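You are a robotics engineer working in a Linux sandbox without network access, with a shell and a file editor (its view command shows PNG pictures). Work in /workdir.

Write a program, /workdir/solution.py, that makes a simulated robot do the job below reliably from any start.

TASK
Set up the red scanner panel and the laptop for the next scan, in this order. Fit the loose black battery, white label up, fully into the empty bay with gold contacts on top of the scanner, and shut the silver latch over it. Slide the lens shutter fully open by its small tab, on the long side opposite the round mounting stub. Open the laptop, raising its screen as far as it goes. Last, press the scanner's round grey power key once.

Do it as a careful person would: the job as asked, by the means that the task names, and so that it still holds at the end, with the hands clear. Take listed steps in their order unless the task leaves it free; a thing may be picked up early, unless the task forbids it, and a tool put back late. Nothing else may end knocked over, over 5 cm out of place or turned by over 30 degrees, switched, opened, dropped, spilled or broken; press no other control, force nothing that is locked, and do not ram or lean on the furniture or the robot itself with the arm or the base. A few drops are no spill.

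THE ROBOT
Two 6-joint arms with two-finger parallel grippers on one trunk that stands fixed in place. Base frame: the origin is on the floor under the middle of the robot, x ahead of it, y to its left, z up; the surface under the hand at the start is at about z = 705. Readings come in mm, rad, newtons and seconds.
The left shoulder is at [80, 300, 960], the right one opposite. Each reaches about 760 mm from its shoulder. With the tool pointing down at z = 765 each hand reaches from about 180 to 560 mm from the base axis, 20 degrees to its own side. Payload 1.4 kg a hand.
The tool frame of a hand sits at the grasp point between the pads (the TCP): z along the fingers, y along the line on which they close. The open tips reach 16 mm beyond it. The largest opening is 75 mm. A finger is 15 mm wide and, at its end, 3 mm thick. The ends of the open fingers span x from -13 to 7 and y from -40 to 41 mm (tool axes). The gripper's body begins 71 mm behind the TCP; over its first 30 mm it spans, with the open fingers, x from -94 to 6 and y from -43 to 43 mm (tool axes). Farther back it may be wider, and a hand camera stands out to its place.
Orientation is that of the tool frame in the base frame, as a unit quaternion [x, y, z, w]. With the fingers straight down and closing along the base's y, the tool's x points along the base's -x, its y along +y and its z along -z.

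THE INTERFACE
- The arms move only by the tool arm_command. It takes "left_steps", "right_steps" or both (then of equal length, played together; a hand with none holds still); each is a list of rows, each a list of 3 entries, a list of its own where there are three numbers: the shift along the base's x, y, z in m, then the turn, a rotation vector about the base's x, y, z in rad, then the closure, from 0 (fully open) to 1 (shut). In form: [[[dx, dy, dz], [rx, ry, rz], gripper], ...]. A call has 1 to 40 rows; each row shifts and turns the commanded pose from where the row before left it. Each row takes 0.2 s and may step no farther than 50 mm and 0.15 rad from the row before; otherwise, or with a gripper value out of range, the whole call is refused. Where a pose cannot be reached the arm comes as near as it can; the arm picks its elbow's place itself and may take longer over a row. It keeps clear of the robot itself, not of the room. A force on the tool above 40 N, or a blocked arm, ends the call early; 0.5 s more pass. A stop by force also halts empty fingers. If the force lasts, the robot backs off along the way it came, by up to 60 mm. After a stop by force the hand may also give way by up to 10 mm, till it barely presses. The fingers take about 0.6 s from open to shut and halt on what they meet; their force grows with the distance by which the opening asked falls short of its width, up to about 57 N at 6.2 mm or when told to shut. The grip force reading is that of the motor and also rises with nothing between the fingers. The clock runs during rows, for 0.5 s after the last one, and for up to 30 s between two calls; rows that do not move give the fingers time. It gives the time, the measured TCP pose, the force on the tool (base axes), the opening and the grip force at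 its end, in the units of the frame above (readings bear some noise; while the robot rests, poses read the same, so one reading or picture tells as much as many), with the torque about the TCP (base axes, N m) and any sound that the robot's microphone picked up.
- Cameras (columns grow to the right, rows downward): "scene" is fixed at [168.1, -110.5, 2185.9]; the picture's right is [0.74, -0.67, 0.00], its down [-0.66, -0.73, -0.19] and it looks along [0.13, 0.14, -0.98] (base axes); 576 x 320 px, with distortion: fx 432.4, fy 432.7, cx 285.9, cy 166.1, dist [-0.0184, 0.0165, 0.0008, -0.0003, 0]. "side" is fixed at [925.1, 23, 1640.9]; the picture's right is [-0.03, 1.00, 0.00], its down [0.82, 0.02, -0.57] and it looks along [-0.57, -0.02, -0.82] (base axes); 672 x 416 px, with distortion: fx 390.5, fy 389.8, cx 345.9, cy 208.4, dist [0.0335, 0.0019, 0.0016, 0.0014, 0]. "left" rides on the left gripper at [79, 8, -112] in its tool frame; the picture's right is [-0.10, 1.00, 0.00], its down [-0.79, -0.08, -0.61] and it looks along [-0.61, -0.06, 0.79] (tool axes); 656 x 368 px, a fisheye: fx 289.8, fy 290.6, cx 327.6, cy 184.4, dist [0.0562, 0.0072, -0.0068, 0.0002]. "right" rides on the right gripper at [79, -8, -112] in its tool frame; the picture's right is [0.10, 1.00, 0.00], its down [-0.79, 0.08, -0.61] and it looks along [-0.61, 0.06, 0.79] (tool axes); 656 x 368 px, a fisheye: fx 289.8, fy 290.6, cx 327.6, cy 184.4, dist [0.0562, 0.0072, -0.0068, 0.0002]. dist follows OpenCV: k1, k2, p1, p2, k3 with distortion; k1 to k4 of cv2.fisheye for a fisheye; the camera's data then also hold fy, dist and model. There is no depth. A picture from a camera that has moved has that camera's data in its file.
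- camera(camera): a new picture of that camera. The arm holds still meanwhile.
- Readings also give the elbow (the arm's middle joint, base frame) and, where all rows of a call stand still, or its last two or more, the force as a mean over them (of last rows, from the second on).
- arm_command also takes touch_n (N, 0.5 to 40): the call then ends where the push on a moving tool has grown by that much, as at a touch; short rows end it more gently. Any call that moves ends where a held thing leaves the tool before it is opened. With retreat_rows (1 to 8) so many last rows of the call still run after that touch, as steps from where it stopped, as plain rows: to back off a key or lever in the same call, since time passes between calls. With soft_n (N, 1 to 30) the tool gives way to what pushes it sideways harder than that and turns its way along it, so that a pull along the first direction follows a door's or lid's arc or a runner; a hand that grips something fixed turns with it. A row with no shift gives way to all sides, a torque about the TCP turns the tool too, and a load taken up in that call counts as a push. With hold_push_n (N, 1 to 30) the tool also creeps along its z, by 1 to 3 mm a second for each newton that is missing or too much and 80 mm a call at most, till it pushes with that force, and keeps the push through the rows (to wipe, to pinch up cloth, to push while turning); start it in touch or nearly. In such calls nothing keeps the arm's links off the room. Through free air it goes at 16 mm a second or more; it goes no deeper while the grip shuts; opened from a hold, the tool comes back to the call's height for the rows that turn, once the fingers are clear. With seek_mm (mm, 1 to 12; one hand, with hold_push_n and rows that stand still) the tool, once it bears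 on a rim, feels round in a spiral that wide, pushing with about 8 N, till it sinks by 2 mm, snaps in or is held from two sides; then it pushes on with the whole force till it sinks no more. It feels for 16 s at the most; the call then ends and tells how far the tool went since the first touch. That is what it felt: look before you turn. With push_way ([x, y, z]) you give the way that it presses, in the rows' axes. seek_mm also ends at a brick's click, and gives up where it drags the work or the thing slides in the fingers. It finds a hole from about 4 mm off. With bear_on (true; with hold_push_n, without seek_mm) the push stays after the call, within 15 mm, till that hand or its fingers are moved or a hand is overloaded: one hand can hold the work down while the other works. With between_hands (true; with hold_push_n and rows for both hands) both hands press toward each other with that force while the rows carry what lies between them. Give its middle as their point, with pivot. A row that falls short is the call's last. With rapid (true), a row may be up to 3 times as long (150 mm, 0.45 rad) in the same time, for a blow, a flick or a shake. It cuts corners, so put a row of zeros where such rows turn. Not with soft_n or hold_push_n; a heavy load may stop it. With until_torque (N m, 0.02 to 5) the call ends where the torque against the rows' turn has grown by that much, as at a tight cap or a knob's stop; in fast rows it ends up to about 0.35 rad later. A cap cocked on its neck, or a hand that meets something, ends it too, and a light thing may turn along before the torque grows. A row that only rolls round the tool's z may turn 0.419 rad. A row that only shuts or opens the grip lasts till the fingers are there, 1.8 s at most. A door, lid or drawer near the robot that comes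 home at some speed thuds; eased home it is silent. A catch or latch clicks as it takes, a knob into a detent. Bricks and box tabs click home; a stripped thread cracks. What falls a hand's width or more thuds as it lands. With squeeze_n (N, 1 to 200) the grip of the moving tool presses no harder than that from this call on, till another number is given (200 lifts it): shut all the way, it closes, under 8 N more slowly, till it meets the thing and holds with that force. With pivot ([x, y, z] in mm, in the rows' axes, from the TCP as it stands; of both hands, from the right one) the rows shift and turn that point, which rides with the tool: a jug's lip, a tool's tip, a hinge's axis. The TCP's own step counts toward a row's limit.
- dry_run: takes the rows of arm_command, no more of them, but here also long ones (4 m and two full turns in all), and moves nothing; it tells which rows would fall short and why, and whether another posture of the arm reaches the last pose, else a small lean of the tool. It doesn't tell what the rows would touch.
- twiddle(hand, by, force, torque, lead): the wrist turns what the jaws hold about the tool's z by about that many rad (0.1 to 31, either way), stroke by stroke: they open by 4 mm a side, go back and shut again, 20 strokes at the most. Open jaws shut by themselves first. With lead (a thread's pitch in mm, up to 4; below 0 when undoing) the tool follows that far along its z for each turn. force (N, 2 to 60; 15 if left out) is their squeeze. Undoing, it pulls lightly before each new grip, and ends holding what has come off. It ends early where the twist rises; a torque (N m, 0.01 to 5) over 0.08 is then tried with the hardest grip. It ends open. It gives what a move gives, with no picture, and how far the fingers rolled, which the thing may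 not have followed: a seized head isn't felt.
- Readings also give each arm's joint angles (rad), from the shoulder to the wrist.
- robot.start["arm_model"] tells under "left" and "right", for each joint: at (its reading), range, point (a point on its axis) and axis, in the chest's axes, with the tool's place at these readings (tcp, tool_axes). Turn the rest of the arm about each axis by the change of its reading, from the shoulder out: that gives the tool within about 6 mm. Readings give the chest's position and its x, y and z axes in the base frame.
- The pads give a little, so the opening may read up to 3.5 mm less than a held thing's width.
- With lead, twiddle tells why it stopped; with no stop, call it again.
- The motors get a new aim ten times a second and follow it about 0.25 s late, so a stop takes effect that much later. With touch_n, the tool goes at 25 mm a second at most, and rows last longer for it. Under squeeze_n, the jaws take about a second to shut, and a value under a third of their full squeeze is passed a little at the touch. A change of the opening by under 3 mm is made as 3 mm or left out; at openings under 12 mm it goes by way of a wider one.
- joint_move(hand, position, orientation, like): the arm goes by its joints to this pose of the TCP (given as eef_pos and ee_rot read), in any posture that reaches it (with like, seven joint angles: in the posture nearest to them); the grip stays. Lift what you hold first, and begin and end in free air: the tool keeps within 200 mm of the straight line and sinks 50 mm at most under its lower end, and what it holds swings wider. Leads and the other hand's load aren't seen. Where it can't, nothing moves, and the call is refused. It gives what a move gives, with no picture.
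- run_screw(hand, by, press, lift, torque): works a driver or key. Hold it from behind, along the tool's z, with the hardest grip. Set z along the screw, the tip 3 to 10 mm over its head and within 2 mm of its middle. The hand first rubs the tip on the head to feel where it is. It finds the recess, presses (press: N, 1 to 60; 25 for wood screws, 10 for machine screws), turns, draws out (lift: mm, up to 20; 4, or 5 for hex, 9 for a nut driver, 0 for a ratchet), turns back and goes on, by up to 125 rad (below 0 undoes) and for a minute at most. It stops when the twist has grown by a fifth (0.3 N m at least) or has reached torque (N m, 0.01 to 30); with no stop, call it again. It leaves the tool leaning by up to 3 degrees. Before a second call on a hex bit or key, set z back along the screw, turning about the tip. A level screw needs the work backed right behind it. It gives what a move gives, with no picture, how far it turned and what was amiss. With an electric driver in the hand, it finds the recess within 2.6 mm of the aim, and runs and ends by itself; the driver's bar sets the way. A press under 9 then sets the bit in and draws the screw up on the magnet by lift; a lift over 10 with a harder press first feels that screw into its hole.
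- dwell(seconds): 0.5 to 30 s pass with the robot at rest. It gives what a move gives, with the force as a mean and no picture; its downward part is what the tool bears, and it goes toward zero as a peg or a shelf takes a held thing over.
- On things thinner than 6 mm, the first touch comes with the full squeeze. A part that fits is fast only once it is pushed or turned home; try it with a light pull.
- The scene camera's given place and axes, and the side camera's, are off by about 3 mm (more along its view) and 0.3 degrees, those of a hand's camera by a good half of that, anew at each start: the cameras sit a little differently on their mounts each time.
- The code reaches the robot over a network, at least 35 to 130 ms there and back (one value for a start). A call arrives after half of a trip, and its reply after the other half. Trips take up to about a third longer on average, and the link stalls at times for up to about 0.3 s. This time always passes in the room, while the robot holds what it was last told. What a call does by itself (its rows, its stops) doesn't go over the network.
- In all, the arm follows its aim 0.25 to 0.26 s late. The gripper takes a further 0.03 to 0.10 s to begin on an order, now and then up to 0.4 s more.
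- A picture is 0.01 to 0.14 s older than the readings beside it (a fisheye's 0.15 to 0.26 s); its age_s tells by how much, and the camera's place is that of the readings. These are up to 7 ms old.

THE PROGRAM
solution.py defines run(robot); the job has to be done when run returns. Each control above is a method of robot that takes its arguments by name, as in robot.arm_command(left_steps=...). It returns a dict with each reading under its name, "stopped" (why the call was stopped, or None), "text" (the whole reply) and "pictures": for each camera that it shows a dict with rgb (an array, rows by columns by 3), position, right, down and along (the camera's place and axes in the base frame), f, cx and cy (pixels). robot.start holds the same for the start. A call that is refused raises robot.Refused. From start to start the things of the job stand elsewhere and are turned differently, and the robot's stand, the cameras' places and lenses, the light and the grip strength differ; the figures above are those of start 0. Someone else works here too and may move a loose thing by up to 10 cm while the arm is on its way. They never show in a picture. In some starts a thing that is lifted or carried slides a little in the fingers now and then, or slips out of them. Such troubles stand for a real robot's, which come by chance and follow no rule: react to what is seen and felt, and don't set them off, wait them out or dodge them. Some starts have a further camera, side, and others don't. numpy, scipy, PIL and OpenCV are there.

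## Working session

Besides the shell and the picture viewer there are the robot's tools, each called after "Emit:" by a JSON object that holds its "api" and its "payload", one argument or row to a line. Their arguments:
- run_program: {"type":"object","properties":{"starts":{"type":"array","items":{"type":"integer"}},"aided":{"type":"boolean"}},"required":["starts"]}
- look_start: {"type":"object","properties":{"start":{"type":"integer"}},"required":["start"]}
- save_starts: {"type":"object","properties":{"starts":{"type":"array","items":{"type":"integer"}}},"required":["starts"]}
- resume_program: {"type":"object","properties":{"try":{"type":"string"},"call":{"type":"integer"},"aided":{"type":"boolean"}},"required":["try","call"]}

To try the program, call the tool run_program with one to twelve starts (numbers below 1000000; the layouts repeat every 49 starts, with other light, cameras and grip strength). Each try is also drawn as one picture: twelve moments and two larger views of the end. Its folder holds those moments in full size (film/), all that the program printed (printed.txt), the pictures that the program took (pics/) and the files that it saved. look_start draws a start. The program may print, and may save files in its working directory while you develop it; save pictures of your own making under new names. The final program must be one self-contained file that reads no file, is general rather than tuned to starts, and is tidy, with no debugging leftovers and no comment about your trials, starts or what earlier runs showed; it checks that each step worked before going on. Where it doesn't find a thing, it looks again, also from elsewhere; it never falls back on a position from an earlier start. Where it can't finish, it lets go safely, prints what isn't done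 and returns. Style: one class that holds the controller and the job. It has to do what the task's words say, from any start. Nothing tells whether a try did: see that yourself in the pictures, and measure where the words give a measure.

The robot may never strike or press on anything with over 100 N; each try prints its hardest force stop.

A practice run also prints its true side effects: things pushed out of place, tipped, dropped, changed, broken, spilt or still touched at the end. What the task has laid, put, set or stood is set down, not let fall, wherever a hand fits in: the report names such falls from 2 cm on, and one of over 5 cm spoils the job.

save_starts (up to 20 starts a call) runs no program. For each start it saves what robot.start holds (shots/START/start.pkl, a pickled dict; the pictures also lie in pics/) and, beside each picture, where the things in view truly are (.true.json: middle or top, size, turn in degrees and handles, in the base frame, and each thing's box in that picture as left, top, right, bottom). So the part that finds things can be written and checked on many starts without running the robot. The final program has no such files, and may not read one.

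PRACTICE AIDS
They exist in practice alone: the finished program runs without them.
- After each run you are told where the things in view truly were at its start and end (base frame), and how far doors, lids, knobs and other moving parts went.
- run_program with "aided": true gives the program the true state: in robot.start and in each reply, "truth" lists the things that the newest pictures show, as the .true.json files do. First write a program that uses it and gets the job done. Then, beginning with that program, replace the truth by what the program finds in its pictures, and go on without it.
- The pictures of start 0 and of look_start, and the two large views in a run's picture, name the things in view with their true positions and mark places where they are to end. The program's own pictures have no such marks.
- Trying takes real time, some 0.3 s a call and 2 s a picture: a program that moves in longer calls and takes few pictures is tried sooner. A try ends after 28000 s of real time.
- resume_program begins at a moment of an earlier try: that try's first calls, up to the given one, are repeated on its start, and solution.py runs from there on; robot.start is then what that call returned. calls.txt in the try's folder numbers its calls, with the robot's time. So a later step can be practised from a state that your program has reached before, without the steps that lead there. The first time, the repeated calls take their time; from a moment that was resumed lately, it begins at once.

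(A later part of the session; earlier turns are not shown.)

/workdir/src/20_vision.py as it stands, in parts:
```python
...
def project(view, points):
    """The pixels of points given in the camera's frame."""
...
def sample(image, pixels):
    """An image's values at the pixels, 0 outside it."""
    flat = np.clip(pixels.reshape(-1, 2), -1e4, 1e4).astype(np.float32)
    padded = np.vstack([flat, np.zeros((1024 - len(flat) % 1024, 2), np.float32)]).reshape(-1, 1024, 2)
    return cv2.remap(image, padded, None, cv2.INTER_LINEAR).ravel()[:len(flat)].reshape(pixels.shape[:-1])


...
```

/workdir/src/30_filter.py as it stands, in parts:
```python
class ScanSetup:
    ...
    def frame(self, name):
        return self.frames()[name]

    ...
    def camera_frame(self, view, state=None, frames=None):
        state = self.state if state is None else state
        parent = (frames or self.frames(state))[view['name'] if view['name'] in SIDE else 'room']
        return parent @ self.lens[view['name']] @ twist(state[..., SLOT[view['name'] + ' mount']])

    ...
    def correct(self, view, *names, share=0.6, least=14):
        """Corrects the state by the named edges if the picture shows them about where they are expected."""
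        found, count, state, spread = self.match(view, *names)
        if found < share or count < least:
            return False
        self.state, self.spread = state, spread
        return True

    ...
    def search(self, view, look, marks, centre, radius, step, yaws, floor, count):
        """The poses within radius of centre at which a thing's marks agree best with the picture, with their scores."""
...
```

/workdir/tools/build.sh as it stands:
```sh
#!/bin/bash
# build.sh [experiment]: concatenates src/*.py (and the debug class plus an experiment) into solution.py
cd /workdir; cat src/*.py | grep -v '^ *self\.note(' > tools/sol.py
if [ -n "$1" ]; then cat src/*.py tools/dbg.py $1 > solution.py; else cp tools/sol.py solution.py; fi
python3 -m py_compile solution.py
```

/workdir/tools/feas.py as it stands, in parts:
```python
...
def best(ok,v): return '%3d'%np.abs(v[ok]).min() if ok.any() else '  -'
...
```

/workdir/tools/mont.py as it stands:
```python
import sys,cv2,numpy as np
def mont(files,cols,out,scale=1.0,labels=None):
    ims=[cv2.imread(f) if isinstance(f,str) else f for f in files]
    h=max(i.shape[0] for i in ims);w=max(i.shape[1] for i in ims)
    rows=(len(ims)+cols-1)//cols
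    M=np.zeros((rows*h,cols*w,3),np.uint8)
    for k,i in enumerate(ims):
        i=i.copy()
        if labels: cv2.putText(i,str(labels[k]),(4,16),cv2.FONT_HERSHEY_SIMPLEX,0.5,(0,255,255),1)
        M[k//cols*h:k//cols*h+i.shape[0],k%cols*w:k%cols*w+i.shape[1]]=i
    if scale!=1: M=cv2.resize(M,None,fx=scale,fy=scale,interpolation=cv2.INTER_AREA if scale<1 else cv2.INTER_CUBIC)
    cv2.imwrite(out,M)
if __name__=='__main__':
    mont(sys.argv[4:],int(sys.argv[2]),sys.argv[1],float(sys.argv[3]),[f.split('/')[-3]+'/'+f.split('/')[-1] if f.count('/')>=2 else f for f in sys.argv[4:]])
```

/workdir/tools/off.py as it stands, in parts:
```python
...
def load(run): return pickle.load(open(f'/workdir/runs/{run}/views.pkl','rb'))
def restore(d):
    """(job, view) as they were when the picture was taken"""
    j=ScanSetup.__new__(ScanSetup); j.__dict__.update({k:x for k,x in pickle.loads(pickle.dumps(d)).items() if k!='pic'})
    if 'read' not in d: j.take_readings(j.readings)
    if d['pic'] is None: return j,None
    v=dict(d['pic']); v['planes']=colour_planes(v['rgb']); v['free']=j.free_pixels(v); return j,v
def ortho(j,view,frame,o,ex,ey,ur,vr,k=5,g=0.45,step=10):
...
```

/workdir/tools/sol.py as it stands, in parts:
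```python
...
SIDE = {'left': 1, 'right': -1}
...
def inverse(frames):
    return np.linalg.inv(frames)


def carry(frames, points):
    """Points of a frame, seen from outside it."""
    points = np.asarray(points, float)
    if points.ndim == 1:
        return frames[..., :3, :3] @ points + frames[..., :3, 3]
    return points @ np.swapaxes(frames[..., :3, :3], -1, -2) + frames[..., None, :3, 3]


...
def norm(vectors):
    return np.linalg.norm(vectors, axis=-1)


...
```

Emit:
{"api": "run_program", "payload": {
  "starts": [393,407,436,427,415,333,375,262,265,255,302,369],
  "aided": true
}}

```text
start 393: the program ran to its end; ended at 93 s after 68 calls; force stops 0; side effects: none; picture: runs/057_start393/film.png
truly, at the start (base frame, mm): red scanner panel middle [310.0, -102.0, 755.0], turned 108.0 degrees; battery latch middle [264.0, -130.0, 811.0], turned to 90.0 degrees (shut 0.0, open 90.0); lens shutter middle [283.0, 21.0, 742.0], slid to 0.0 (shut 0.0, open 34.0); laptop lid middle [737.0, 140.0, 815.0], turned to 30.0 degrees (shut 0.0, open 110.0); scanner power key middle [438.0, -101.0, 775.0], slid to -0.0 (shut 0.0, open 2.0); battery pack middle [300.0, 200.0, 720.0], turned -90.0 degrees; scanner scan key middle [401.0, -114.0, 775.0], slid to -0.0 (shut 0.0, open 2.0); laptop space key middle [698.0, 196.0, 738.0], slid to -0.0 (shut 0.0, open 2.0); laptop middle [714.0, 168.0, 725.0], turned -87.0 degrees; laptop escape key middle [788.0, 316.0, 738.0], slid to -0.0 (shut 0.0, open 2.0); laptop cord middle [616.0, 431.0, 540.0]; laptop plug middle [660.0, 402.0, 550.0], turned 180.0 degrees; laptop enter key middle [742.0, 60.0, 738.0], slid to -0.0 (shut 0.0, open 2.0)
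truly, at the end (base frame, mm): red scanner panel middle [310.0, -102.0, 755.0], turned 108.0 degrees; battery latch middle [264.0, -130.0, 811.0], turned to 90.0 degrees (shut 0.0, open 90.0); lens shutter middle [283.0, 21.0, 742.0], slid to 0.0 (shut 0.0, open 34.0); laptop lid middle [737.0, 140.0, 815.0], turned to 30.0 degrees (shut 0.0, open 110.0); scanner power key middle [438.0, -101.0, 775.0], slid to -0.0 (shut 0.0, open 2.0); battery pack middle [225.0, -177.0, 789.0], turned 109.0 degrees; scanner scan key middle [401.0, -114.0, 775.0], slid to -0.0 (shut 0.0, open 2.0)
truly, parts that move: battery latch turns from 0 (shut) to 90 (open) degrees: 90 at the start, 90 to 90 on the way, 90 at the end; lens shutter slides from 0 (shut) to 34 (open) mm: 0 at the start, 0 to 0 on the way, 0 at the end; laptop lid turns from 0 (shut) to 110 (open) degrees: 30 at the start, 30 to 30 on the way, 30 at the end; scanner power key slides from 0 (shut) to 2 (open) mm: -0 at the start, -0 to -0 on the way, -0 at the end; scanner scan key slides from 0 (shut) to 2 (open) mm: -0 at the start, -0 to -0 on the way, -0 at the end; laptop space key slides from 0 (shut) to 2 (open) mm: -0 at the start, -0 to -0 on the way, -0 at the end; laptop escape key slides from 0 (shut) to 2 (open) mm: -0 at the start, -0 to -0 on the way, -0 at the end; laptop enter key slides from 0 (shut) to 2 (open) mm: -0 at the start, -0 to -0 on the way, -0 at the end

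start 407: the program ran to its end; ended at 171 s after 140 calls; force stops 0; side effects: none; picture: runs/057_start407/film.png
truly, at the start (base frame, mm): red scanner panel middle [286.0, -70.0, 755.0], turned -21.0 degrees; battery latch middle [294.0, -16.0, 811.0], turned to 90.0 degrees (shut 0.0, open 90.0); lens shutter middle [399.0, -127.0, 742.0], slid to 0.0 (shut 0.0, open 34.0); laptop lid middle [737.0, 140.0, 815.0], turned to 30.0 degrees (shut 0.0, open 110.0); scanner power key middle [206.0, -170.0, 775.0], slid to -0.0 (shut 0.0, open 2.0); battery pack middle [300.0, 200.0, 720.0], turned -90.0 degrees; scanner scan key middle [220.0, -132.0, 775.0], slid to -0.0 (shut 0.0, open 2.0); laptop space key middle [698.0, 196.0, 738.0], slid to -0.0 (shut 0.0, open 2.0); laptop middle [714.0, 168.0, 725.0], turned -87.0 degrees; laptop escape key middle [788.0, 316.0, 738.0], slid to -0.0 (shut 0.0, open 2.0); laptop cord middle [616.0, 431.0, 540.0]; laptop enter key middle [742.0, 60.0, 738.0], slid to -0.0 (shut 0.0, open 2.0)
truly, at the end (base frame, mm): red scanner panel middle [286.0, -70.0, 755.0], turned -21.0 degrees; battery latch middle [294.0, -16.0, 811.0], turned to 89.8 degrees (shut 0.0, open 90.0); lens shutter middle [399.0, -127.0, 742.0], slid to 0.0 (shut 0.0, open 34.0); laptop lid middle [737.0, 140.0, 815.0], turned to 30.0 degrees (shut 0.0, open 110.0); scanner power key middle [206.0, -170.0, 775.0], slid to -0.0 (shut 0.0, open 2.0); battery pack middle [282.0, 44.0, 789.0], turned -21.0 degrees; scanner scan key middle [220.0, -132.0, 775.0], slid to -0.0 (shut 0.0, open 2.0)
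truly, parts that move: battery latch turns from 0 (shut) to 90 (open) degrees: 90 at the start, 89.5 to 90 on the way, 89.8 at the end; lens shutter slides from 0 (shut) to 34 (open) mm: 0 at the start, 0 to 0 on the way, 0 at the end; laptop lid turns from 0 (shut) to 110 (open) degrees: 30 at the start, 30 to 30 on the way, 30 at the end; scanner power key slides from 0 (shut) to 2 (open) mm: -0 at the start, -0 to -0 on the way, -0 at the end; scanner scan key slides from 0 (shut) to 2 (open) mm: -0 at the start, -0 to -0 on the way, -0 at the end; laptop space key slides from 0 (shut) to 2 (open) mm: -0 at the start, -0 to -0 on the way, -0 at the end; laptop escape key slides from 0 (shut) to 2 (open) mm: -0 at the start, -0 to -0 on the way, -0 at the end; laptop enter key slides from 0 (shut) to 2 (open) mm: -0 at the start, -0 to -0 on the way, -0 at the end

start 436: the program ran to its end; ended at 68 s after 63 calls; force stops 0; side effects: none; picture: runs/057_start436/film.png
truly, at the start (base frame, mm): red scanner panel middle [325.0, -85.0, 755.0], turned -24.0 degrees; battery latch middle [335.0, -32.0, 811.0], turned to 90.0 degrees (shut 0.0, open 90.0); lens shutter middle [435.0, -148.0, 742.0], slid to 0.0 (shut 0.0, open 34.0); laptop lid middle [737.0, 90.0, 815.0], turned to 30.0 degrees (shut 0.0, open 110.0); scanner power key middle [240.0, -181.0, 775.0], slid to -0.0 (shut 0.0, open 2.0); scanner scan key middle [256.0, -145.0, 775.0], slid to -0.0 (shut 0.0, open 2.0); battery pack middle [300.0, 150.0, 720.0], turned -90.0 degrees; laptop space key middle [698.0, 146.0, 738.0], slid to -0.0 (shut 0.0, open 2.0); laptop middle [714.0, 118.0, 725.0], turned -87.0 degrees; laptop cord middle [616.0, 381.0, 540.0]; laptop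 escape key middle [788.0, 266.0, 738.0], slid to -0.0 (shut 0.0, open 2.0)
truly, at the end (base frame, mm): red scanner panel middle [325.0, -85.0, 755.0], turned -24.0 degrees; battery latch middle [335.0, -32.0, 811.0], turned to 90.0 degrees (shut 0.0, open 90.0); lens shutter middle [435.0, -148.0, 742.0], slid to 0.0 (shut 0.0, open 34.0); laptop lid middle [737.0, 90.0, 815.0], turned to 30.0 degrees (shut 0.0, open 110.0); scanner power key middle [240.0, -181.0, 775.0], slid to -0.0 (shut 0.0, open 2.0); battery pack middle [326.0, 29.0, 789.0], turned -23.0 degrees; scanner scan key middle [256.0, -145.0, 775.0], slid to -0.0 (shut 0.0, open 2.0); laptop space key middle [698.0, 146.0, 738.0], slid to -0.0 (shut 0.0, open 2.0); laptop middle [714.0, 118.0, 725.0], turned -87.0 degrees; laptop enter key middle [742.0, 10.0, 738.0], slid to -0.0 (shut 0.0, open 2.0)
truly, parts that move: battery latch turns from 0 (shut) to 90 (open) degrees: 90 at the start, 90 to 90 on the way, 90 at the end; lens shutter slides from 0 (shut) to 34 (open) mm: 0 at the start, 0 to 0 on the way, 0 at the end; laptop lid turns from 0 (shut) to 110 (open) degrees: 30 at the start, 30 to 30 on the way, 30 at the end; scanner power key slides from 0 (shut) to 2 (open) mm: -0 at the start, -0 to -0 on the way, -0 at the end; scanner scan key slides from 0 (shut) to 2 (open) mm: -0 at the start, -0 to -0 on the way, -0 at the end; laptop space key slides from 0 (shut) to 2 (open) mm: -0 at the start, -0 to -0 on the way, -0 at the end; laptop escape key slides from 0 (shut) to 2 (open) mm: -0 at the start, -0 to -0 on the way, -0 at the end; laptop enter key slides from 0 (shut) to 2 (open) mm: -0 at the start, -0 to -0 on the way, -0 at the end

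start 427: the program ran to its end; ended at 47 s after 43 calls; force stops 0; side effects: none; picture: runs/057_start427/film.png
truly, at the start (base frame, mm): red scanner panel middle [301.0, -31.0, 755.0], turned -15.0 degrees; battery latch middle [303.0, 23.0, 811.0], turned to 90.0 degrees (shut 0.0, open 90.0); lens shutter middle [418.0, -77.0, 742.0], slid to 0.0 (shut 0.0, open 34.0); laptop lid middle [737.0, 140.0, 815.0], turned to 30.0 degrees (shut 0.0, open 110.0); scanner power key middle [230.0, -138.0, 775.0], slid to -0.0 (shut 0.0, open 2.0); battery pack middle [300.0, 200.0, 720.0], turned -90.0 degrees; scanner scan key middle [241.0, -100.0, 775.0], slid to -0.0 (shut 0.0, open 2.0); laptop space key middle [698.0, 196.0, 738.0], slid to -0.0 (shut 0.0, open 2.0); laptop middle [714.0, 168.0, 725.0], turned -87.0 degrees; laptop escape key middle [788.0, 316.0, 738.0], slid to -0.0 (shut 0.0, open 2.0); laptop cord middle [616.0, 431.0, 540.0]; laptop enter key middle [742.0, 60.0, 738.0], slid to -0.0 (shut 0.0, open 2.0)
truly, at the end (base frame, mm): red scanner panel middle [301.0, -31.0, 755.0], turned -15.0 degrees; battery latch middle [303.0, 23.0, 811.0], turned to 90.0 degrees (shut 0.0, open 90.0); lens shutter middle [418.0, -77.0, 742.0], slid to 0.0 (shut 0.0, open 34.0); laptop lid middle [737.0, 140.0, 815.0], turned to 30.0 degrees (shut 0.0, open 110.0); scanner power key middle [230.0, -138.0, 775.0], slid to -0.0 (shut 0.0, open 2.0); battery pack middle [285.0, 82.0, 789.0], turned -15.0 degrees; scanner scan key middle [241.0, -100.0, 775.0], slid to -0.0 (shut 0.0, open 2.0); laptop space key middle [698.0, 196.0, 738.0], slid to -0.0 (shut 0.0, open 2.0)
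truly, parts that move: battery latch turns from 0 (shut) to 90 (open) degrees: 90 at the start, 90 to 90 on the way, 90 at the end; lens shutter slides from 0 (shut) to 34 (open) mm: 0 at the start, 0 to 0 on the way, 0 at the end; laptop lid turns from 0 (shut) to 110 (open) degrees: 30 at the start, 30 to 30 on the way, 30 at the end; scanner power key slides from 0 (shut) to 2 (open) mm: -0 at the start, -0 to -0 on the way, -0 at the end; scanner scan key slides from 0 (shut) to 2 (open) mm: -0 at the start, -0 to -0 on the way, -0 at the end; laptop space key slides from 0 (shut) to 2 (open) mm: -0 at the start, -0 to -0 on the way, -0 at the end; laptop escape key slides from 0 (shut) to 2 (open) mm: -0 at the start, -0 to -0 on the way, -0 at the end; laptop enter key slides from 0 (shut) to 2 (open) mm: -0 at the start, -0 to -0 on the way, -0 at the end

start 415: the program ran to its end; ended at 48 s after 42 calls; force stops 0; side effects: none; picture: runs/057_start415/film.png
truly, at the start (base frame, mm): red scanner panel middle [328.0, -100.0, 755.0], turned -34.0 degrees; battery latch middle [347.0, -49.0, 811.0], turned to 90.0 degrees (shut 0.0, open 90.0); lens shutter middle [426.0, -180.0, 742.0], slid to 0.0 (shut 0.0, open 34.0); laptop lid middle [737.0, 140.0, 815.0], turned to 30.0 degrees (shut 0.0, open 110.0); scanner power key middle [228.0, -179.0, 775.0], slid to -0.0 (shut 0.0, open 2.0); battery pack middle [300.0, 200.0, 720.0], turned -90.0 degrees; scanner scan key middle [250.0, -146.0, 775.0], slid to -0.0 (shut 0.0, open 2.0); laptop space key middle [698.0, 196.0, 738.0], slid to -0.0 (shut 0.0, open 2.0); laptop middle [714.0, 168.0, 725.0], turned -87.0 degrees; laptop cord middle [616.0, 431.0, 540.0]
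truly, at the end (base frame, mm): red scanner panel middle [328.0, -100.0, 755.0], turned -34.0 degrees; battery latch middle [347.0, -49.0, 811.0], turned to 90.0 degrees (shut 0.0, open 90.0); lens shutter middle [426.0, -180.0, 742.0], slid to 0.0 (shut 0.0, open 34.0); laptop lid middle [737.0, 140.0, 815.0], turned to 30.0 degrees (shut 0.0, open 110.0); scanner power key middle [228.0, -179.0, 775.0], slid to -0.0 (shut 0.0, open 2.0); battery pack middle [350.0, 12.0, 789.0], turned -34.0 degrees; scanner scan key middle [250.0, -146.0, 775.0], slid to -0.0 (shut 0.0, open 2.0); laptop middle [714.0, 168.0, 725.0], turned -87.0 degrees; laptop space key middle [698.0, 196.0, 738.0], slid to -0.0 (shut 0.0, open 2.0); laptop enter key middle [742.0, 60.0, 738.0], slid to -0.0 (shut 0.0, open 2.0)
truly, parts that move: battery latch turns from 0 (shut) to 90 (open) degrees: 90 at the start, 90 to 90 on the way, 90 at the end; lens shutter slides from 0 (shut) to 34 (open) mm: 0 at the start, 0 to 0 on the way, 0 at the end; laptop lid turns from 0 (shut) to 110 (open) degrees: 30 at the start, 30 to 30 on the way, 30 at the end; scanner power key slides from 0 (shut) to 2 (open) mm: -0 at the start, -0 to -0 on the way, -0 at the end; scanner scan key slides from 0 (shut) to 2 (open) mm: -0 at the start, -0 to -0 on the way, -0 at the end; laptop space key slides from 0 (shut) to 2 (open) mm: -0 at the start, -0 to -0 on the way, -0 at the end; laptop enter key slides from 0 (shut) to 2 (open) mm: -0 at the start, -0 to -0 on the way, -0 at the end

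start 333: the program ran to its end; ended at 85 s after 74 calls; force stops 0; side effects: none; picture: runs/057_start333/film.png
truly, at the start (base frame, mm): red scanner panel middle [462.0, 59.0, 755.0], turned 103.0 degrees; battery latch middle [413.0, 36.0, 811.0], turned to 90.0 degrees (shut 0.0, open 90.0); lens shutter middle [447.0, 184.0, 742.0], slid to 0.0 (shut 0.0, open 34.0); laptop lid middle [563.0, 549.0, 815.0], turned to 30.0 degrees (shut 0.0, open 110.0); scanner power key middle [590.0, 47.0, 775.0], slid to -0.0 (shut 0.0, open 2.0); battery pack middle [212.0, 283.0, 720.0], turned -45.0 degrees; laptop space key middle [497.0, 561.0, 738.0], slid to -0.0 (shut 0.0, open 2.0); laptop middle [527.0, 553.0, 725.0], turned -42.0 degrees; scanner scan key middle [551.0, 38.0, 775.0], slid to -0.0 (shut 0.0, open 2.0); laptop enter key middle [624.0, 496.0, 738.0], slid to -0.0 (shut 0.0, open 2.0); laptop escape key middle [475.0, 710.0, 738.0], slid to -0.0 (shut 0.0, open 2.0)
truly, at the end (base frame, mm): red scanner panel middle [462.0, 59.0, 755.0], turned 103.0 degrees; battery latch middle [413.0, 36.0, 811.0], turned to 90.0 degrees (shut 0.0, open 90.0); lens shutter middle [447.0, 184.0, 742.0], slid to 0.0 (shut 0.0, open 34.0); laptop lid middle [563.0, 549.0, 815.0], turned to 30.0 degrees (shut 0.0, open 110.0); scanner power key middle [590.0, 47.0, 775.0], slid to -0.0 (shut 0.0, open 2.0); battery pack middle [369.0, -8.0, 789.0], turned 103.0 degrees; scanner scan key middle [550.0, 38.0, 775.0], slid to -0.0 (shut 0.0, open 2.0)
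truly, parts that move: battery latch turns from 0 (shut) to 90 (open) degrees: 90 at the start, 90 to 90 on the way, 90 at the end; lens shutter slides from 0 (shut) to 34 (open) mm: 0 at the start, 0 to 0 on the way, 0 at the end; laptop lid turns from 0 (shut) to 110 (open) degrees: 30 at the start, 30 to 30 on the way, 30 at the end; scanner power key slides from 0 (shut) to 2 (open) mm: -0 at the start, -0 to -0 on the way, -0 at the end; laptop space key slides from 0 (shut) to 2 (open) mm: -0 at the start, -0 to -0 on the way, -0 at the end; scanner scan key slides from 0 (shut) to 2 (open) mm: -0 at the start, -0 to -0 on the way, -0 at the end; laptop enter key slides from 0 (shut) to 2 (open) mm: -0 at the start, -0 to -0 on the way, -0 at the end; laptop escape key slides from 0 (shut) to 2 (open) mm: -0 at the start, -0 to -0 on the way, -0 at the end

start 375: the program ran to its end; ended at 82 s after 61 calls; force stops 0; side effects: none; picture: runs/057_start375/film.png
truly, at the start (base frame, mm): red scanner panel middle [436.0, 154.0, 755.0], turned -150.0 degrees; battery latch middle [473.0, 115.0, 811.0], turned to 90.0 degrees (shut 0.0, open 90.0); lens shutter middle [321.0, 102.0, 742.0], slid to 0.0 (shut 0.0, open 34.0); laptop lid middle [563.0, 620.0, 815.0], turned to 30.0 degrees (shut 0.0, open 110.0); scanner power key middle [409.0, 279.0, 775.0], slid to -0.0 (shut 0.0, open 2.0); scanner scan key middle [429.0, 245.0, 775.0], slid to -0.0 (shut 0.0, open 2.0); battery pack middle [212.0, 354.0, 720.0], turned -45.0 degrees; laptop space key middle [497.0, 632.0, 738.0], slid to -0.0 (shut 0.0, open 2.0); laptop middle [527.0, 624.0, 725.0], turned -42.0 degrees; laptop enter key middle [624.0, 567.0, 738.0], slid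 to -0.0 (shut 0.0, open 2.0)
truly, at the end (base frame, mm): red scanner panel middle [436.0, 154.0, 755.0], turned -150.0 degrees; battery latch middle [473.0, 115.0, 811.0], turned to 90.0 degrees (shut 0.0, open 90.0); lens shutter middle [321.0, 102.0, 742.0], slid to 0.0 (shut 0.0, open 34.0); laptop lid middle [563.0, 620.0, 815.0], turned to 30.0 degrees (shut 0.0, open 110.0); scanner power key middle [409.0, 279.0, 775.0], slid to -0.0 (shut 0.0, open 2.0); battery pack middle [528.0, 86.0, 789.0], turned -150.0 degrees; scanner scan key middle [429.0, 245.0, 775.0], slid to -0.0 (shut 0.0, open 2.0)
truly, parts that move: battery latch turns from 0 (shut) to 90 (open) degrees: 90 at the start, 90 to 90 on the way, 90 at the end; lens shutter slides from 0 (shut) to 34 (open) mm: 0 at the start, 0 to 0 on the way, 0 at the end; laptop lid turns from 0 (shut) to 110 (open) degrees: 30 at the start, 30 to 30 on the way, 30 at the end; scanner power key slides from 0 (shut) to 2 (open) mm: -0 at the start, -0 to -0 on the way, -0 at the end; scanner scan key slides from 0 (shut) to 2 (open) mm: -0 at the start, -0 to -0 on the way, -0 at the end; laptop space key slides from 0 (shut) to 2 (open) mm: -0 at the start, -0 to -0 on the way, -0 at the end; laptop enter key slides from 0 (shut) to 2 (open) mm: -0 at the start, -0 to -0 on the way, -0 at the end

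start 262: the program ran to its end; ended at 167 s after 99 calls; force stops 0; side effects: scanner was pushed out of place; picture: runs/057_start262/film.png
truly, at the start (base frame, mm): red scanner panel middle [613.0, -125.0, 755.0], turned 178.0 degrees; battery latch middle [624.0, -178.0, 811.0], turned to 90.0 degrees (shut 0.0, open 90.0); lens shutter middle [488.0, -108.0, 742.0], slid to 0.0 (shut 0.0, open 34.0); laptop lid middle [410.0, 287.0, 815.0], turned to 30.0 degrees (shut 0.0, open 110.0); scanner power key middle [657.0, -4.0, 775.0], slid to -0.0 (shut 0.0, open 2.0); laptop space key middle [354.0, 248.0, 738.0], slid to -0.0 (shut 0.0, open 2.0); laptop middle [382.0, 264.0, 725.0], turned 3.0 degrees; laptop enter key middle [490.0, 292.0, 738.0], slid to -0.0 (shut 0.0, open 2.0); battery pack middle [350.0, -150.0, 720.0], turned 0.0 degrees; laptop power key middle [584.0, 384.0, 738.0], slid to -0.0 (shut 0.0, open 2.0); keyboard enter key middle [481.0, 575.0, 807.0], slid to -0.0 (shut 0.0, open 2.0); keyboard middle [407.0, 588.0, 798.0], turned 0.0 degrees; computer mouse middle [651.0, 563.0, 802.0], turned 8.0 degrees; scanner scan key middle [656.0, -44.0, 775.0], slid to -0.0 (shut 0.0, open 2.0); monitor middle [461.0, 769.0, 1022.0], turned -10.0 degrees
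truly, at the end (base frame, mm): red scanner panel middle [513.0, -80.0, 755.0], turned 157.0 degrees; battery latch middle [504.0, -133.0, 811.0], turned to 90.0 degrees (shut 0.0, open 90.0); lens shutter middle [402.0, -19.0, 742.0], slid to 0.0 (shut 0.0, open 34.0); laptop lid middle [410.0, 287.0, 815.0], turned to 30.0 degrees (shut 0.0, open 110.0); scanner power key middle [597.0, 17.0, 775.0], slid to -0.0 (shut 0.0, open 2.0); battery pack middle [513.0, -194.0, 789.0], turned 157.0 degrees; scanner scan key middle [581.0, -20.0, 775.0], slid to -0.0 (shut 0.0, open 2.0); keyboard middle [407.0, 588.0, 798.0], turned 0.0 degrees; monitor middle [461.0, 769.0, 1022.0], turned -10.0 degrees; laptop escape key middle [234.0, 338.0, 738.0], slid to -0.0 (shut 0.0, open 2.0); keyboard enter key middle [481.0, 575.0, 807.0], slid to -0.0 (shut 0.0, open 2.0); laptop space key middle [354.0, 248.0, 738.0], slid to -0.0 (shut 0.0, open 2.0); laptop middle [382.0, 264.0, 725.0], turned 3.0 degrees; video cord middle [292.0, 816.0, 790.0]
truly, parts that move: battery latch turns from 0 (shut) to 90 (open) degrees: 90 at the start, 90 to 90 on the way, 90 at the end; lens shutter slides from 0 (shut) to 34 (open) mm: 0 at the start, 0 to 0.2 on the way, 0 at the end; laptop lid turns from 0 (shut) to 110 (open) degrees: 30 at the start, 30 to 30 on the way, 30 at the end; scanner power key slides from 0 (shut) to 2 (open) mm: -0 at the start, -0 to -0 on the way, -0 at the end; laptop space key slides from 0 (shut) to 2 (open) mm: -0 at the start, -0 to -0 on the way, -0 at the end; laptop enter key slides from 0 (shut) to 2 (open) mm: -0 at the start, -0 to -0 on the way, -0 at the end; laptop power key slides from 0 (shut) to 2 (open) mm: -0 at the start, -0 to -0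 on the way, -0 at the end; keyboard enter key slides from 0 (shut) to 2 (open) mm: -0 at the start, -0 to -0 on the way, -0 at the end

start 265: the program ran to its end; ended at 112 s after 86 calls; force stops 0; side effects: none; picture: runs/057_start265/film.png
truly, at the start (base frame, mm): red scanner panel middle [371.0, -200.0, 755.0], turned 157.0 degrees; battery latch middle [361.0, -253.0, 811.0], turned to 90.0 degrees (shut 0.0, open 90.0); lens shutter middle [261.0, -138.0, 742.0], slid to 0.0 (shut 0.0, open 34.0); laptop lid middle [737.0, 140.0, 815.0], turned to 30.0 degrees (shut 0.0, open 110.0); scanner power key middle [456.0, -103.0, 775.0], slid to -0.0 (shut 0.0, open 2.0); scanner scan key middle [440.0, -140.0, 775.0], slid to -0.0 (shut 0.0, open 2.0); battery pack middle [300.0, 200.0, 720.0], turned -90.0 degrees; laptop space key middle [698.0, 196.0, 738.0], slid to -0.0 (shut 0.0, open 2.0); laptop middle [714.0, 168.0, 725.0], turned -87.0 degrees; laptop escape key middle [788.0, 316.0, 738.0], slid to -0.0 (shut 0.0, open 2.0); laptop cord middle [616.0, 431.0, 540.0]; laptop plug middle [660.0, 402.0, 550.0], turned 180.0 degrees; laptop enter key middle [742.0, 60.0, 738.0], slid to -0.0 (shut 0.0, open 2.0)
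truly, at the end (base frame, mm): red scanner panel middle [371.0, -200.0, 755.0], turned 157.0 degrees; battery latch middle [361.0, -253.0, 811.0], turned to 90.0 degrees (shut 0.0, open 90.0); lens shutter middle [261.0, -138.0, 742.0], slid to 0.0 (shut 0.0, open 34.0); laptop lid middle [737.0, 140.0, 815.0], turned to 30.0 degrees (shut 0.0, open 110.0); scanner power key middle [456.0, -103.0, 775.0], slid to -0.0 (shut 0.0, open 2.0); battery pack middle [370.0, -314.0, 789.0], turned 157.0 degrees; scanner scan key middle [440.0, -140.0, 775.0], slid to -0.0 (shut 0.0, open 2.0)
truly, parts that move: battery latch turns from 0 (shut) to 90 (open) degrees: 90 at the start, 90 to 90 on the way, 90 at the end; lens shutter slides from 0 (shut) to 34 (open) mm: 0 at the start, 0 to 0 on the way, 0 at the end; laptop lid turns from 0 (shut) to 110 (open) degrees: 30 at the start, 30 to 30 on the way, 30 at the end; scanner power key slides from 0 (shut) to 2 (open) mm: -0 at the start, -0 to -0 on the way, -0 at the end; scanner scan key slides from 0 (shut) to 2 (open) mm: -0 at the start, -0 to -0 on the way, -0 at the end; laptop space key slides from 0 (shut) to 2 (open) mm: -0 at the start, -0 to -0 on the way, -0 at the end; laptop escape key slides from 0 (shut) to 2 (open) mm: -0 at the start, -0 to -0 on the way, -0 at the end; laptop enter key slides from 0 (shut) to 2 (open) mm: -0 at the start, -0 to -0 on the way, -0 at the end

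start 255: the program ran to its end; ended at 152 s after 110 calls; force stops 0; side effects: none; picture: runs/057_start255/film.png
truly, at the start (base frame, mm): red scanner panel middle [375.0, 6.0, 755.0], turned 0.0 degrees; battery latch middle [363.0, 59.0, 811.0], turned to 90.0 degrees (shut 0.0, open 90.0); lens shutter middle [500.0, -7.0, 742.0], slid to 0.0 (shut 0.0, open 34.0); laptop lid middle [737.0, 140.0, 815.0], turned to 30.0 degrees (shut 0.0, open 110.0); scanner power key middle [335.0, -116.0, 775.0], slid to -0.0 (shut 0.0, open 2.0); battery pack middle [300.0, 200.0, 720.0], turned -90.0 degrees; scanner scan key middle [335.0, -76.0, 775.0], slid to -0.0 (shut 0.0, open 2.0); laptop space key middle [698.0, 196.0, 738.0], slid to -0.0 (shut 0.0, open 2.0); laptop middle [714.0, 168.0, 725.0], turned -87.0 degrees; laptop cord middle [616.0, 431.0, 540.0]; laptop enter key middle [742.0, 60.0, 738.0], slid to -0.0 (shut 0.0, open 2.0)
truly, at the end (base frame, mm): red scanner panel middle [375.0, 6.0, 755.0], turned 0.0 degrees; battery latch middle [363.0, 59.0, 811.0], turned to 90.0 degrees (shut 0.0, open 90.0); lens shutter middle [500.0, -7.0, 742.0], slid to 0.0 (shut 0.0, open 34.0); laptop lid middle [737.0, 140.0, 815.0], turned to 30.0 degrees (shut 0.0, open 110.0); scanner power key middle [335.0, -116.0, 775.0], slid to -0.0 (shut 0.0, open 2.0); battery pack middle [330.0, 111.0, 789.0], turned 0.0 degrees; scanner scan key middle [335.0, -76.0, 775.0], slid to -0.0 (shut 0.0, open 2.0); laptop space key middle [698.0, 196.0, 738.0], slid to -0.0 (shut 0.0, open 2.0); laptop middle [714.0, 168.0, 725.0], turned -87.0 degrees; laptop enter key middle [742.0, 60.0, 738.0], slid to -0.0 (shut 0.0, open 2.0)
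truly, parts that move: battery latch turns from 0 (shut) to 90 (open) degrees: 90 at the start, 90 to 90 on the way, 90 at the end; lens shutter slides from 0 (shut) to 34 (open) mm: 0 at the start, 0 to 0 on the way, 0 at the end; laptop lid turns from 0 (shut) to 110 (open) degrees: 30 at the start, 30 to 30 on the way, 30 at the end; scanner power key slides from 0 (shut) to 2 (open) mm: -0 at the start, -0 to -0 on the way, -0 at the end; scanner scan key slides from 0 (shut) to 2 (open) mm: -0 at the start, -0 to -0 on the way, -0 at the end; laptop space key slides from 0 (shut) to 2 (open) mm: -0 at the start, -0 to -0 on the way, -0 at the end; laptop enter key slides from 0 (shut) to 2 (open) mm: -0 at the start, -0 to -0 on the way, -0 at the end; laptop power key slides from 0 (shut) to 2 (open) mm: -0 at the start, -0 to -0 on the way, -0 at the end

start 302: the program ran to its end; ended at 263 s after 204 calls; force stops 0; side effects: none; picture: runs/057_start302/film.png
truly, at the start (base frame, mm): red scanner panel middle [630.0, -183.0, 755.0], turned 77.0 degrees; battery latch middle [576.0, -183.0, 811.0], turned to 90.0 degrees (shut 0.0, open 90.0); lens shutter middle [670.0, -63.0, 742.0], slid to 0.0 (shut 0.0, open 34.0); laptop lid middle [410.0, 287.0, 815.0], turned to 30.0 degrees (shut 0.0, open 110.0); scanner power key middle [740.0, -248.0, 775.0], slid to -0.0 (shut 0.0, open 2.0); laptop space key middle [354.0, 248.0, 738.0], slid to -0.0 (shut 0.0, open 2.0); laptop middle [382.0, 264.0, 725.0], turned 3.0 degrees; laptop enter key middle [490.0, 292.0, 738.0], slid to -0.0 (shut 0.0, open 2.0); battery pack middle [350.0, -150.0, 720.0], turned 0.0 degrees; laptop power key middle [584.0, 384.0, 738.0], slid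 to -0.0 (shut 0.0, open 2.0); keyboard enter key middle [481.0, 575.0, 807.0], slid to -0.0 (shut 0.0, open 2.0); keyboard middle [407.0, 588.0, 798.0], turned 0.0 degrees; scanner scan key middle [701.0, -239.0, 775.0], slid to -0.0 (shut 0.0, open 2.0); computer mouse middle [651.0, 563.0, 802.0], turned 8.0 degrees; monitor middle [461.0, 769.0, 1022.0], turned -10.0 degrees; mouse cord middle [640.0, 667.0, 788.0]
truly, at the end (base frame, mm): red scanner panel middle [630.0, -183.0, 755.0], turned 77.0 degrees; battery latch middle [576.0, -183.0, 811.0], turned to 90.0 degrees (shut 0.0, open 90.0); lens shutter middle [670.0, -63.0, 742.0], slid to 0.0 (shut 0.0, open 34.0); laptop lid middle [410.0, 287.0, 815.0], turned to 30.0 degrees (shut 0.0, open 110.0); scanner power key middle [740.0, -248.0, 775.0], slid to -0.0 (shut 0.0, open 2.0); battery pack middle [517.0, -203.0, 789.0], turned 77.0 degrees; scanner scan key middle [701.0, -239.0, 775.0], slid to -0.0 (shut 0.0, open 2.0); keyboard middle [407.0, 588.0, 798.0], turned 0.0 degrees; monitor middle [461.0, 769.0, 1022.0], turned -10.0 degrees; keyboard enter key middle [481.0, 575.0, 807.0], slid to -0.0 (shut 0.0, open 2.0); laptop middle [382.0, 264.0, 725.0], turned 3.0 degrees
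truly, parts that move: battery latch turns from 0 (shut) to 90 (open) degrees: 90 at the start, 89.9 to 90 on the way, 90 at the end; lens shutter slides from 0 (shut) to 34 (open) mm: 0 at the start, 0 to 0 on the way, 0 at the end; laptop lid turns from 0 (shut) to 110 (open) degrees: 30 at the start, 30 to 30 on the way, 30 at the end; scanner power key slides from 0 (shut) to 2 (open) mm: -0 at the start, -0 to -0 on the way, -0 at the end; laptop space key slides from 0 (shut) to 2 (open) mm: -0 at the start, -0 to -0 on the way, -0 at the end; laptop enter key slides from 0 (shut) to 2 (open) mm: -0 at the start, -0 to -0 on the way, -0 at the end; laptop power key slides from 0 (shut) to 2 (open) mm: -0 at the start, -0 to -0 on the way, -0 at the end; keyboard enter key slides from 0 (shut) to 2 (open) mm: -0 at the start, -0 to -0 on the way, -0 at the end

start 369: the program ran to its end; ended at 81 s after 64 calls; force stops 0; side effects: none; picture: runs/057_start369/film.png
truly, at the start (base frame, mm): red scanner panel middle [341.0, -87.0, 755.0], turned -140.0 degrees; battery latch middle [385.0, -119.0, 811.0], turned to 90.0 degrees (shut 0.0, open 90.0); lens shutter middle [237.0, -158.0, 742.0], slid to 0.0 (shut 0.0, open 34.0); laptop lid middle [737.0, 140.0, 815.0], turned to 30.0 degrees (shut 0.0, open 110.0); scanner power key middle [293.0, 32.0, 775.0], slid to -0.0 (shut 0.0, open 2.0); battery pack middle [300.0, 200.0, 720.0], turned -90.0 degrees; scanner scan key middle [319.0, 1.0, 775.0], slid to -0.0 (shut 0.0, open 2.0); laptop space key middle [698.0, 196.0, 738.0], slid to -0.0 (shut 0.0, open 2.0); laptop middle [714.0, 168.0, 725.0], turned -87.0 degrees; laptop escape key middle [788.0, 316.0, 738.0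], slid to -0.0 (shut 0.0, open 2.0); laptop cord middle [616.0, 431.0, 540.0]; laptop enter key middle [742.0, 60.0, 738.0], slid to -0.0 (shut 0.0, open 2.0)
truly, at the end (base frame, mm): red scanner panel middle [341.0, -87.0, 755.0], turned -140.0 degrees; battery latch middle [385.0, -119.0, 811.0], turned to 90.0 degrees (shut 0.0, open 90.0); lens shutter middle [237.0, -158.0, 742.0], slid to 0.0 (shut 0.0, open 34.0); laptop lid middle [737.0, 140.0, 815.0], turned to 30.0 degrees (shut 0.0, open 110.0); scanner power key middle [293.0, 32.0, 775.0], slid to -0.0 (shut 0.0, open 2.0); battery pack middle [443.0, -138.0, 789.0], turned -140.0 degrees; scanner scan key middle [319.0, 1.0, 775.0], slid to -0.0 (shut 0.0, open 2.0); laptop enter key middle [742.0, 60.0, 738.0], slid to -0.0 (shut 0.0, open 2.0); laptop middle [714.0, 168.0, 725.0], turned -87.0 degrees; laptop power key middle [834.0, -34.0, 738.0], slid to -0.0 (shut 0.0, open 2.0); laptop space key middle [698.0, 196.0, 738.0], slid to -0.0 (shut 0.0, open 2.0)
truly, parts that move: battery latch turns from 0 (shut) to 90 (open) degrees: 90 at the start, 90 to 90 on the way, 90 at the end; lens shutter slides from 0 (shut) to 34 (open) mm: 0 at the start, 0 to 0 on the way, 0 at the end; laptop lid turns from 0 (shut) to 110 (open) degrees: 30 at the start, 30 to 30 on the way, 30 at the end; scanner power key slides from 0 (shut) to 2 (open) mm: -0 at the start, -0 to -0 on the way, -0 at the end; scanner scan key slides from 0 (shut) to 2 (open) mm: -0 at the start, -0 to -0 on the way, -0 at the end; laptop space key slides from 0 (shut) to 2 (open) mm: -0 at the start, -0 to -0 on the way, -0 at the end; laptop escape key slides from 0 (shut) to 2 (open) mm: -0 at the start, -0 to -0 on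 the way, -0 at the end; laptop enter key slides from 0 (shut) to 2 (open) mm: -0 at the start, -0 to -0 on the way, -0 at the end
```

```bash
cd /workdir; cat > tools/ins <<'E'
#!/usr/bin/env python3
import glob,re,os,sys
import numpy as np
for d in sorted(sum((glob.glob('/workdir/runs/%s*'%a) for a in sys.argv[1:]),[])):
    T=open(d+'/printed.txt').read()
    T=T.split('DONE fit')[0]
    for blk in re.split(r'^pick ',T,flags=re.M)[1:]:
        mis=' '.join(m[:30] for m in re.findall(r'Mishap: (?:the battery )?(.*)',blk))
        if 'hover in bay' not in blk:
            if mis: print(os.path.basename(d)[:3],d[-3:],mis)
            continue
        head=' '.join(blk.split('[')[0].split()[1:]).replace('pitch ','')
        out=[]
        for tr in blk.split('hover in bay')[1:]:
            g=lambda k:(lambda m: ' '.join(m[1].split()[:3]) if m else '')(re.search('^'+k+r' in bay \[([^\]]*)\]',tr,re.M))
            out.append('%s dn[%s] in[%s] end[%s]'%('OK' if 'snap' in tr else '--',g('down'),g('in'),g('end')))
        print(os.path.basename(d)[:3],d[-3:],head,len(out),out[0], '| ' + out[-1] if len(out)>1 else '',mis)
E
chmod +x tools/ins; tools/ins 057; grep -h "^mount" runs/057*/printed.txt | tr '\n' ';'
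```

```text
057 255 left 10 4 -- dn[3.9 3.6 9.3] in[2.6 -0.7 8.] end[2.5 -1.6 8.4] | OK dn[4. 3.6 8.] in[-0.3 -1.2 -0.] end[-0.8 -1.3 0.7] 
057 262 right 0 1 OK dn[-5.1 3.9 8.7] in[-0.5 0.5 0.2] end[-0.6 -0.4 0.9]  
057 265 right -10 3 -- dn[3. 4.3 6.3] in[-0.6 0.5 7.1] end[1.4 0.8 7.2] | OK dn[3.9 3.9 5.6] in[-2.6 3.9 -0.7] end[-0.5 3.3 -1.1] 
057 302 right 0 4 -- dn[4.1 1.4 6.7] in[0.9 -2.8 3.9] end[-1. -4.3 3.9] | -- dn[4.7 2.7 6.9] in[0.5 -6.1 6.2] end[-1.4 -4.2 5.9] does not go into the bay
057 302 right 0 4 -- dn[4.7 2.7 6.6] in[0.6 -3. 3.1] end[-0.8 -4. 3.4] | -- dn[3.2 3.7 5.8] in[1. -3.4 2.7] end[-1.4 -4.4 3.3] does not go into the bay
057 302 right 0 1 OK dn[3.5 1.8 6.1] in[0.2 -1.8 -1.1] end[-0.2 -1.4 -1.5]  
057 333 left -20 1 OK dn[3.5 3.2 13.5] in[-2.4 -3.2 4.8] end[-1.5 -1.9 5.9]  
057 333 left 0 1 OK dn[-4.8 1.5 8.6] in[-1.3 1.2 1.] end[-0.8 -0.5 1.6]  
057 369 right -10 1 OK dn[3.5 4.8 8.1] in[-2.2 3.4 -0.2] end[-0.4 3. -0.5]  
057 375 left 20 1 OK dn[2.5 4.2 6.8] in[1.2 4.7 -0.9] end[0.2 4.9 0.]  
057 393 right 0 1 OK dn[3.7 4.2 7.6] in[0.6 -2.4 -0.] end[-0.2 -1. -0.4]  
057 407 left -20 4 -- dn[7.1 -1.7 10.7] in[5.4 -5.4 7.4] end[7.8 -5.3 10.] | -- dn[5.3 0.3 8.9] in[4. -3.4 6.2] end[6.3 -3.2 8.6] does not go into the bay
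057 407 slipped out of the fingers
057 407 right 0 1 OK dn[3.2 4.2 7.4] in[0.3 1.2 -0.4] end[-0.4 2.4 0.5]  
057 415 left -10 1 OK dn[4.9 3.2 6.1] in[-2.3 1.9 -2.3] end[-0.8 1.6 -0.6]  
057 427 left -20 1 OK dn[3.1 2.9 8.1] in[-1.3 -0.1 0.5] end[-0.5 0.9 1.]  
057 436 left -10 3 -- dn[3. 3.5 7.1] in[4.7 -2.6 6.8] end[4.9 -3.5 8.2] | OK dn[5.8 3.1 7.4] in[-0.3 3.3 -0.9] end[-0.3 2.4 -0.3] 
mount left [0.6 1.  2.3] [0.41 0.37 0.51];mount right [-0.3  0.8 -3.5] [0.43 0.44 0.68];mount left [ 1.4 -0.8 -1.8] [0.44 0.43 0.68];mount right [ 0.9 -0.3 -1.1] [0.41 0.38 0.5 ];mount left [-1.1  1.  -4.5] [0.45 0.46 0.72];mount right [0.3 0.1 0.6] [0.4  0.4  0.58];mount left [-0.1 -0.   0.5] [0.45 0.51 0.88];mount right [ 0.7 -0.3 -1.7] [0.38 0.33 0.5 ];mount left [ 0.5 -0.6 -1.8] [0.4  0.39 0.58];mount right [-2.3 -0.8 -2.5] [0.46 0.53 0.99];mount left [ 1.2 -0.5 -0.1] [0.42 0.39 0.53];mount right [ 1.3 -0.3 -2.5] [0.44 0.43 0.62];mount left [-1.9 -1.1 -0.8] [0.41 0.41 0.58];mount right [ 1.  -1.2 -2.1] [0.46 0.51 0.87];mount left [ 0.1  0.4 -6.3] [0.43 0.41 0.6 ];mount right [-0.7 -0.2 -6.1] [0.44 0.44 0.69];mount left [-1.5  0.3  0.5] [0.41 0.36 0.51];mount right [-0.5  0.3  0.7] [0.44 0.49 0.78];mount left [-0.4 -0.3  1. ] [0.42 0.38 0.52];mount right [-0.5  1.4  0.9] [0.46 0.52 0.85];mount left [ 0.  -0.9 -0.2] [0.42 0.37 0.55];mount right [ 2.5 -0.6  1.1] [0.45 0.51 0.87];mount left [-0.6  0.1  2.2] [0.42 0.39 0.55];mount right [0.8 0.3 3.2] [0.45 0.52 0.88];
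```

```bash
cd /workdir && tools/build.sh >/dev/null; tools/py <<'E'
from off import *
ims=[]
for run in ('057_start302','057_start255','057_start265','057_start375'):
    V=load(run); best=[]
    for i,d in enumerate(V):
        if d['pic'] is None or d['pic']['name'] not in SIDE or d['holder'] in SIDE or 'scanner' not in d['anchor']: continue
        j,v=restore(d)
        if not j.correct(v,'scanner',share=0.85,least=50): continue
        eye=carry(inverse(j.frame('scanner')),j.camera_frame(v)[:3,3])
        px=project(v,carry(inverse(j.camera_frame(v))@j.frame('scanner'),np.array([[-45,62,70],[-45,146,70.]])))
        if sample(v['free'],px).min()<0.9: continue
        best.append((norm(eye-[-45,104,70]),i,j,v,eye))
    for _,i,j,v,eye in sorted(best,key=lambda b:b[0])[:1]:
        print(run,i,eye.round())
        ims.append(ortho(j,v,j.frame('scanner'),(0,0,70),(0,1,0),(-1,0,0),(35,165),(10,80),k=6))
cv2.imwrite('/workdir/v/a.png',np.vstack([np.hstack(ims[:2]),np.hstack(ims[2:4])]) if len(ims)>3 else np.vstack(ims))
E
```

```text
057_start302 8 [-32. 285. 252.]
057_start255 28 [-40. 199. 243.]
057_start265 9 [ 32.   5. 334.]
057_start375 20 [-52.  -9. 215.]
```

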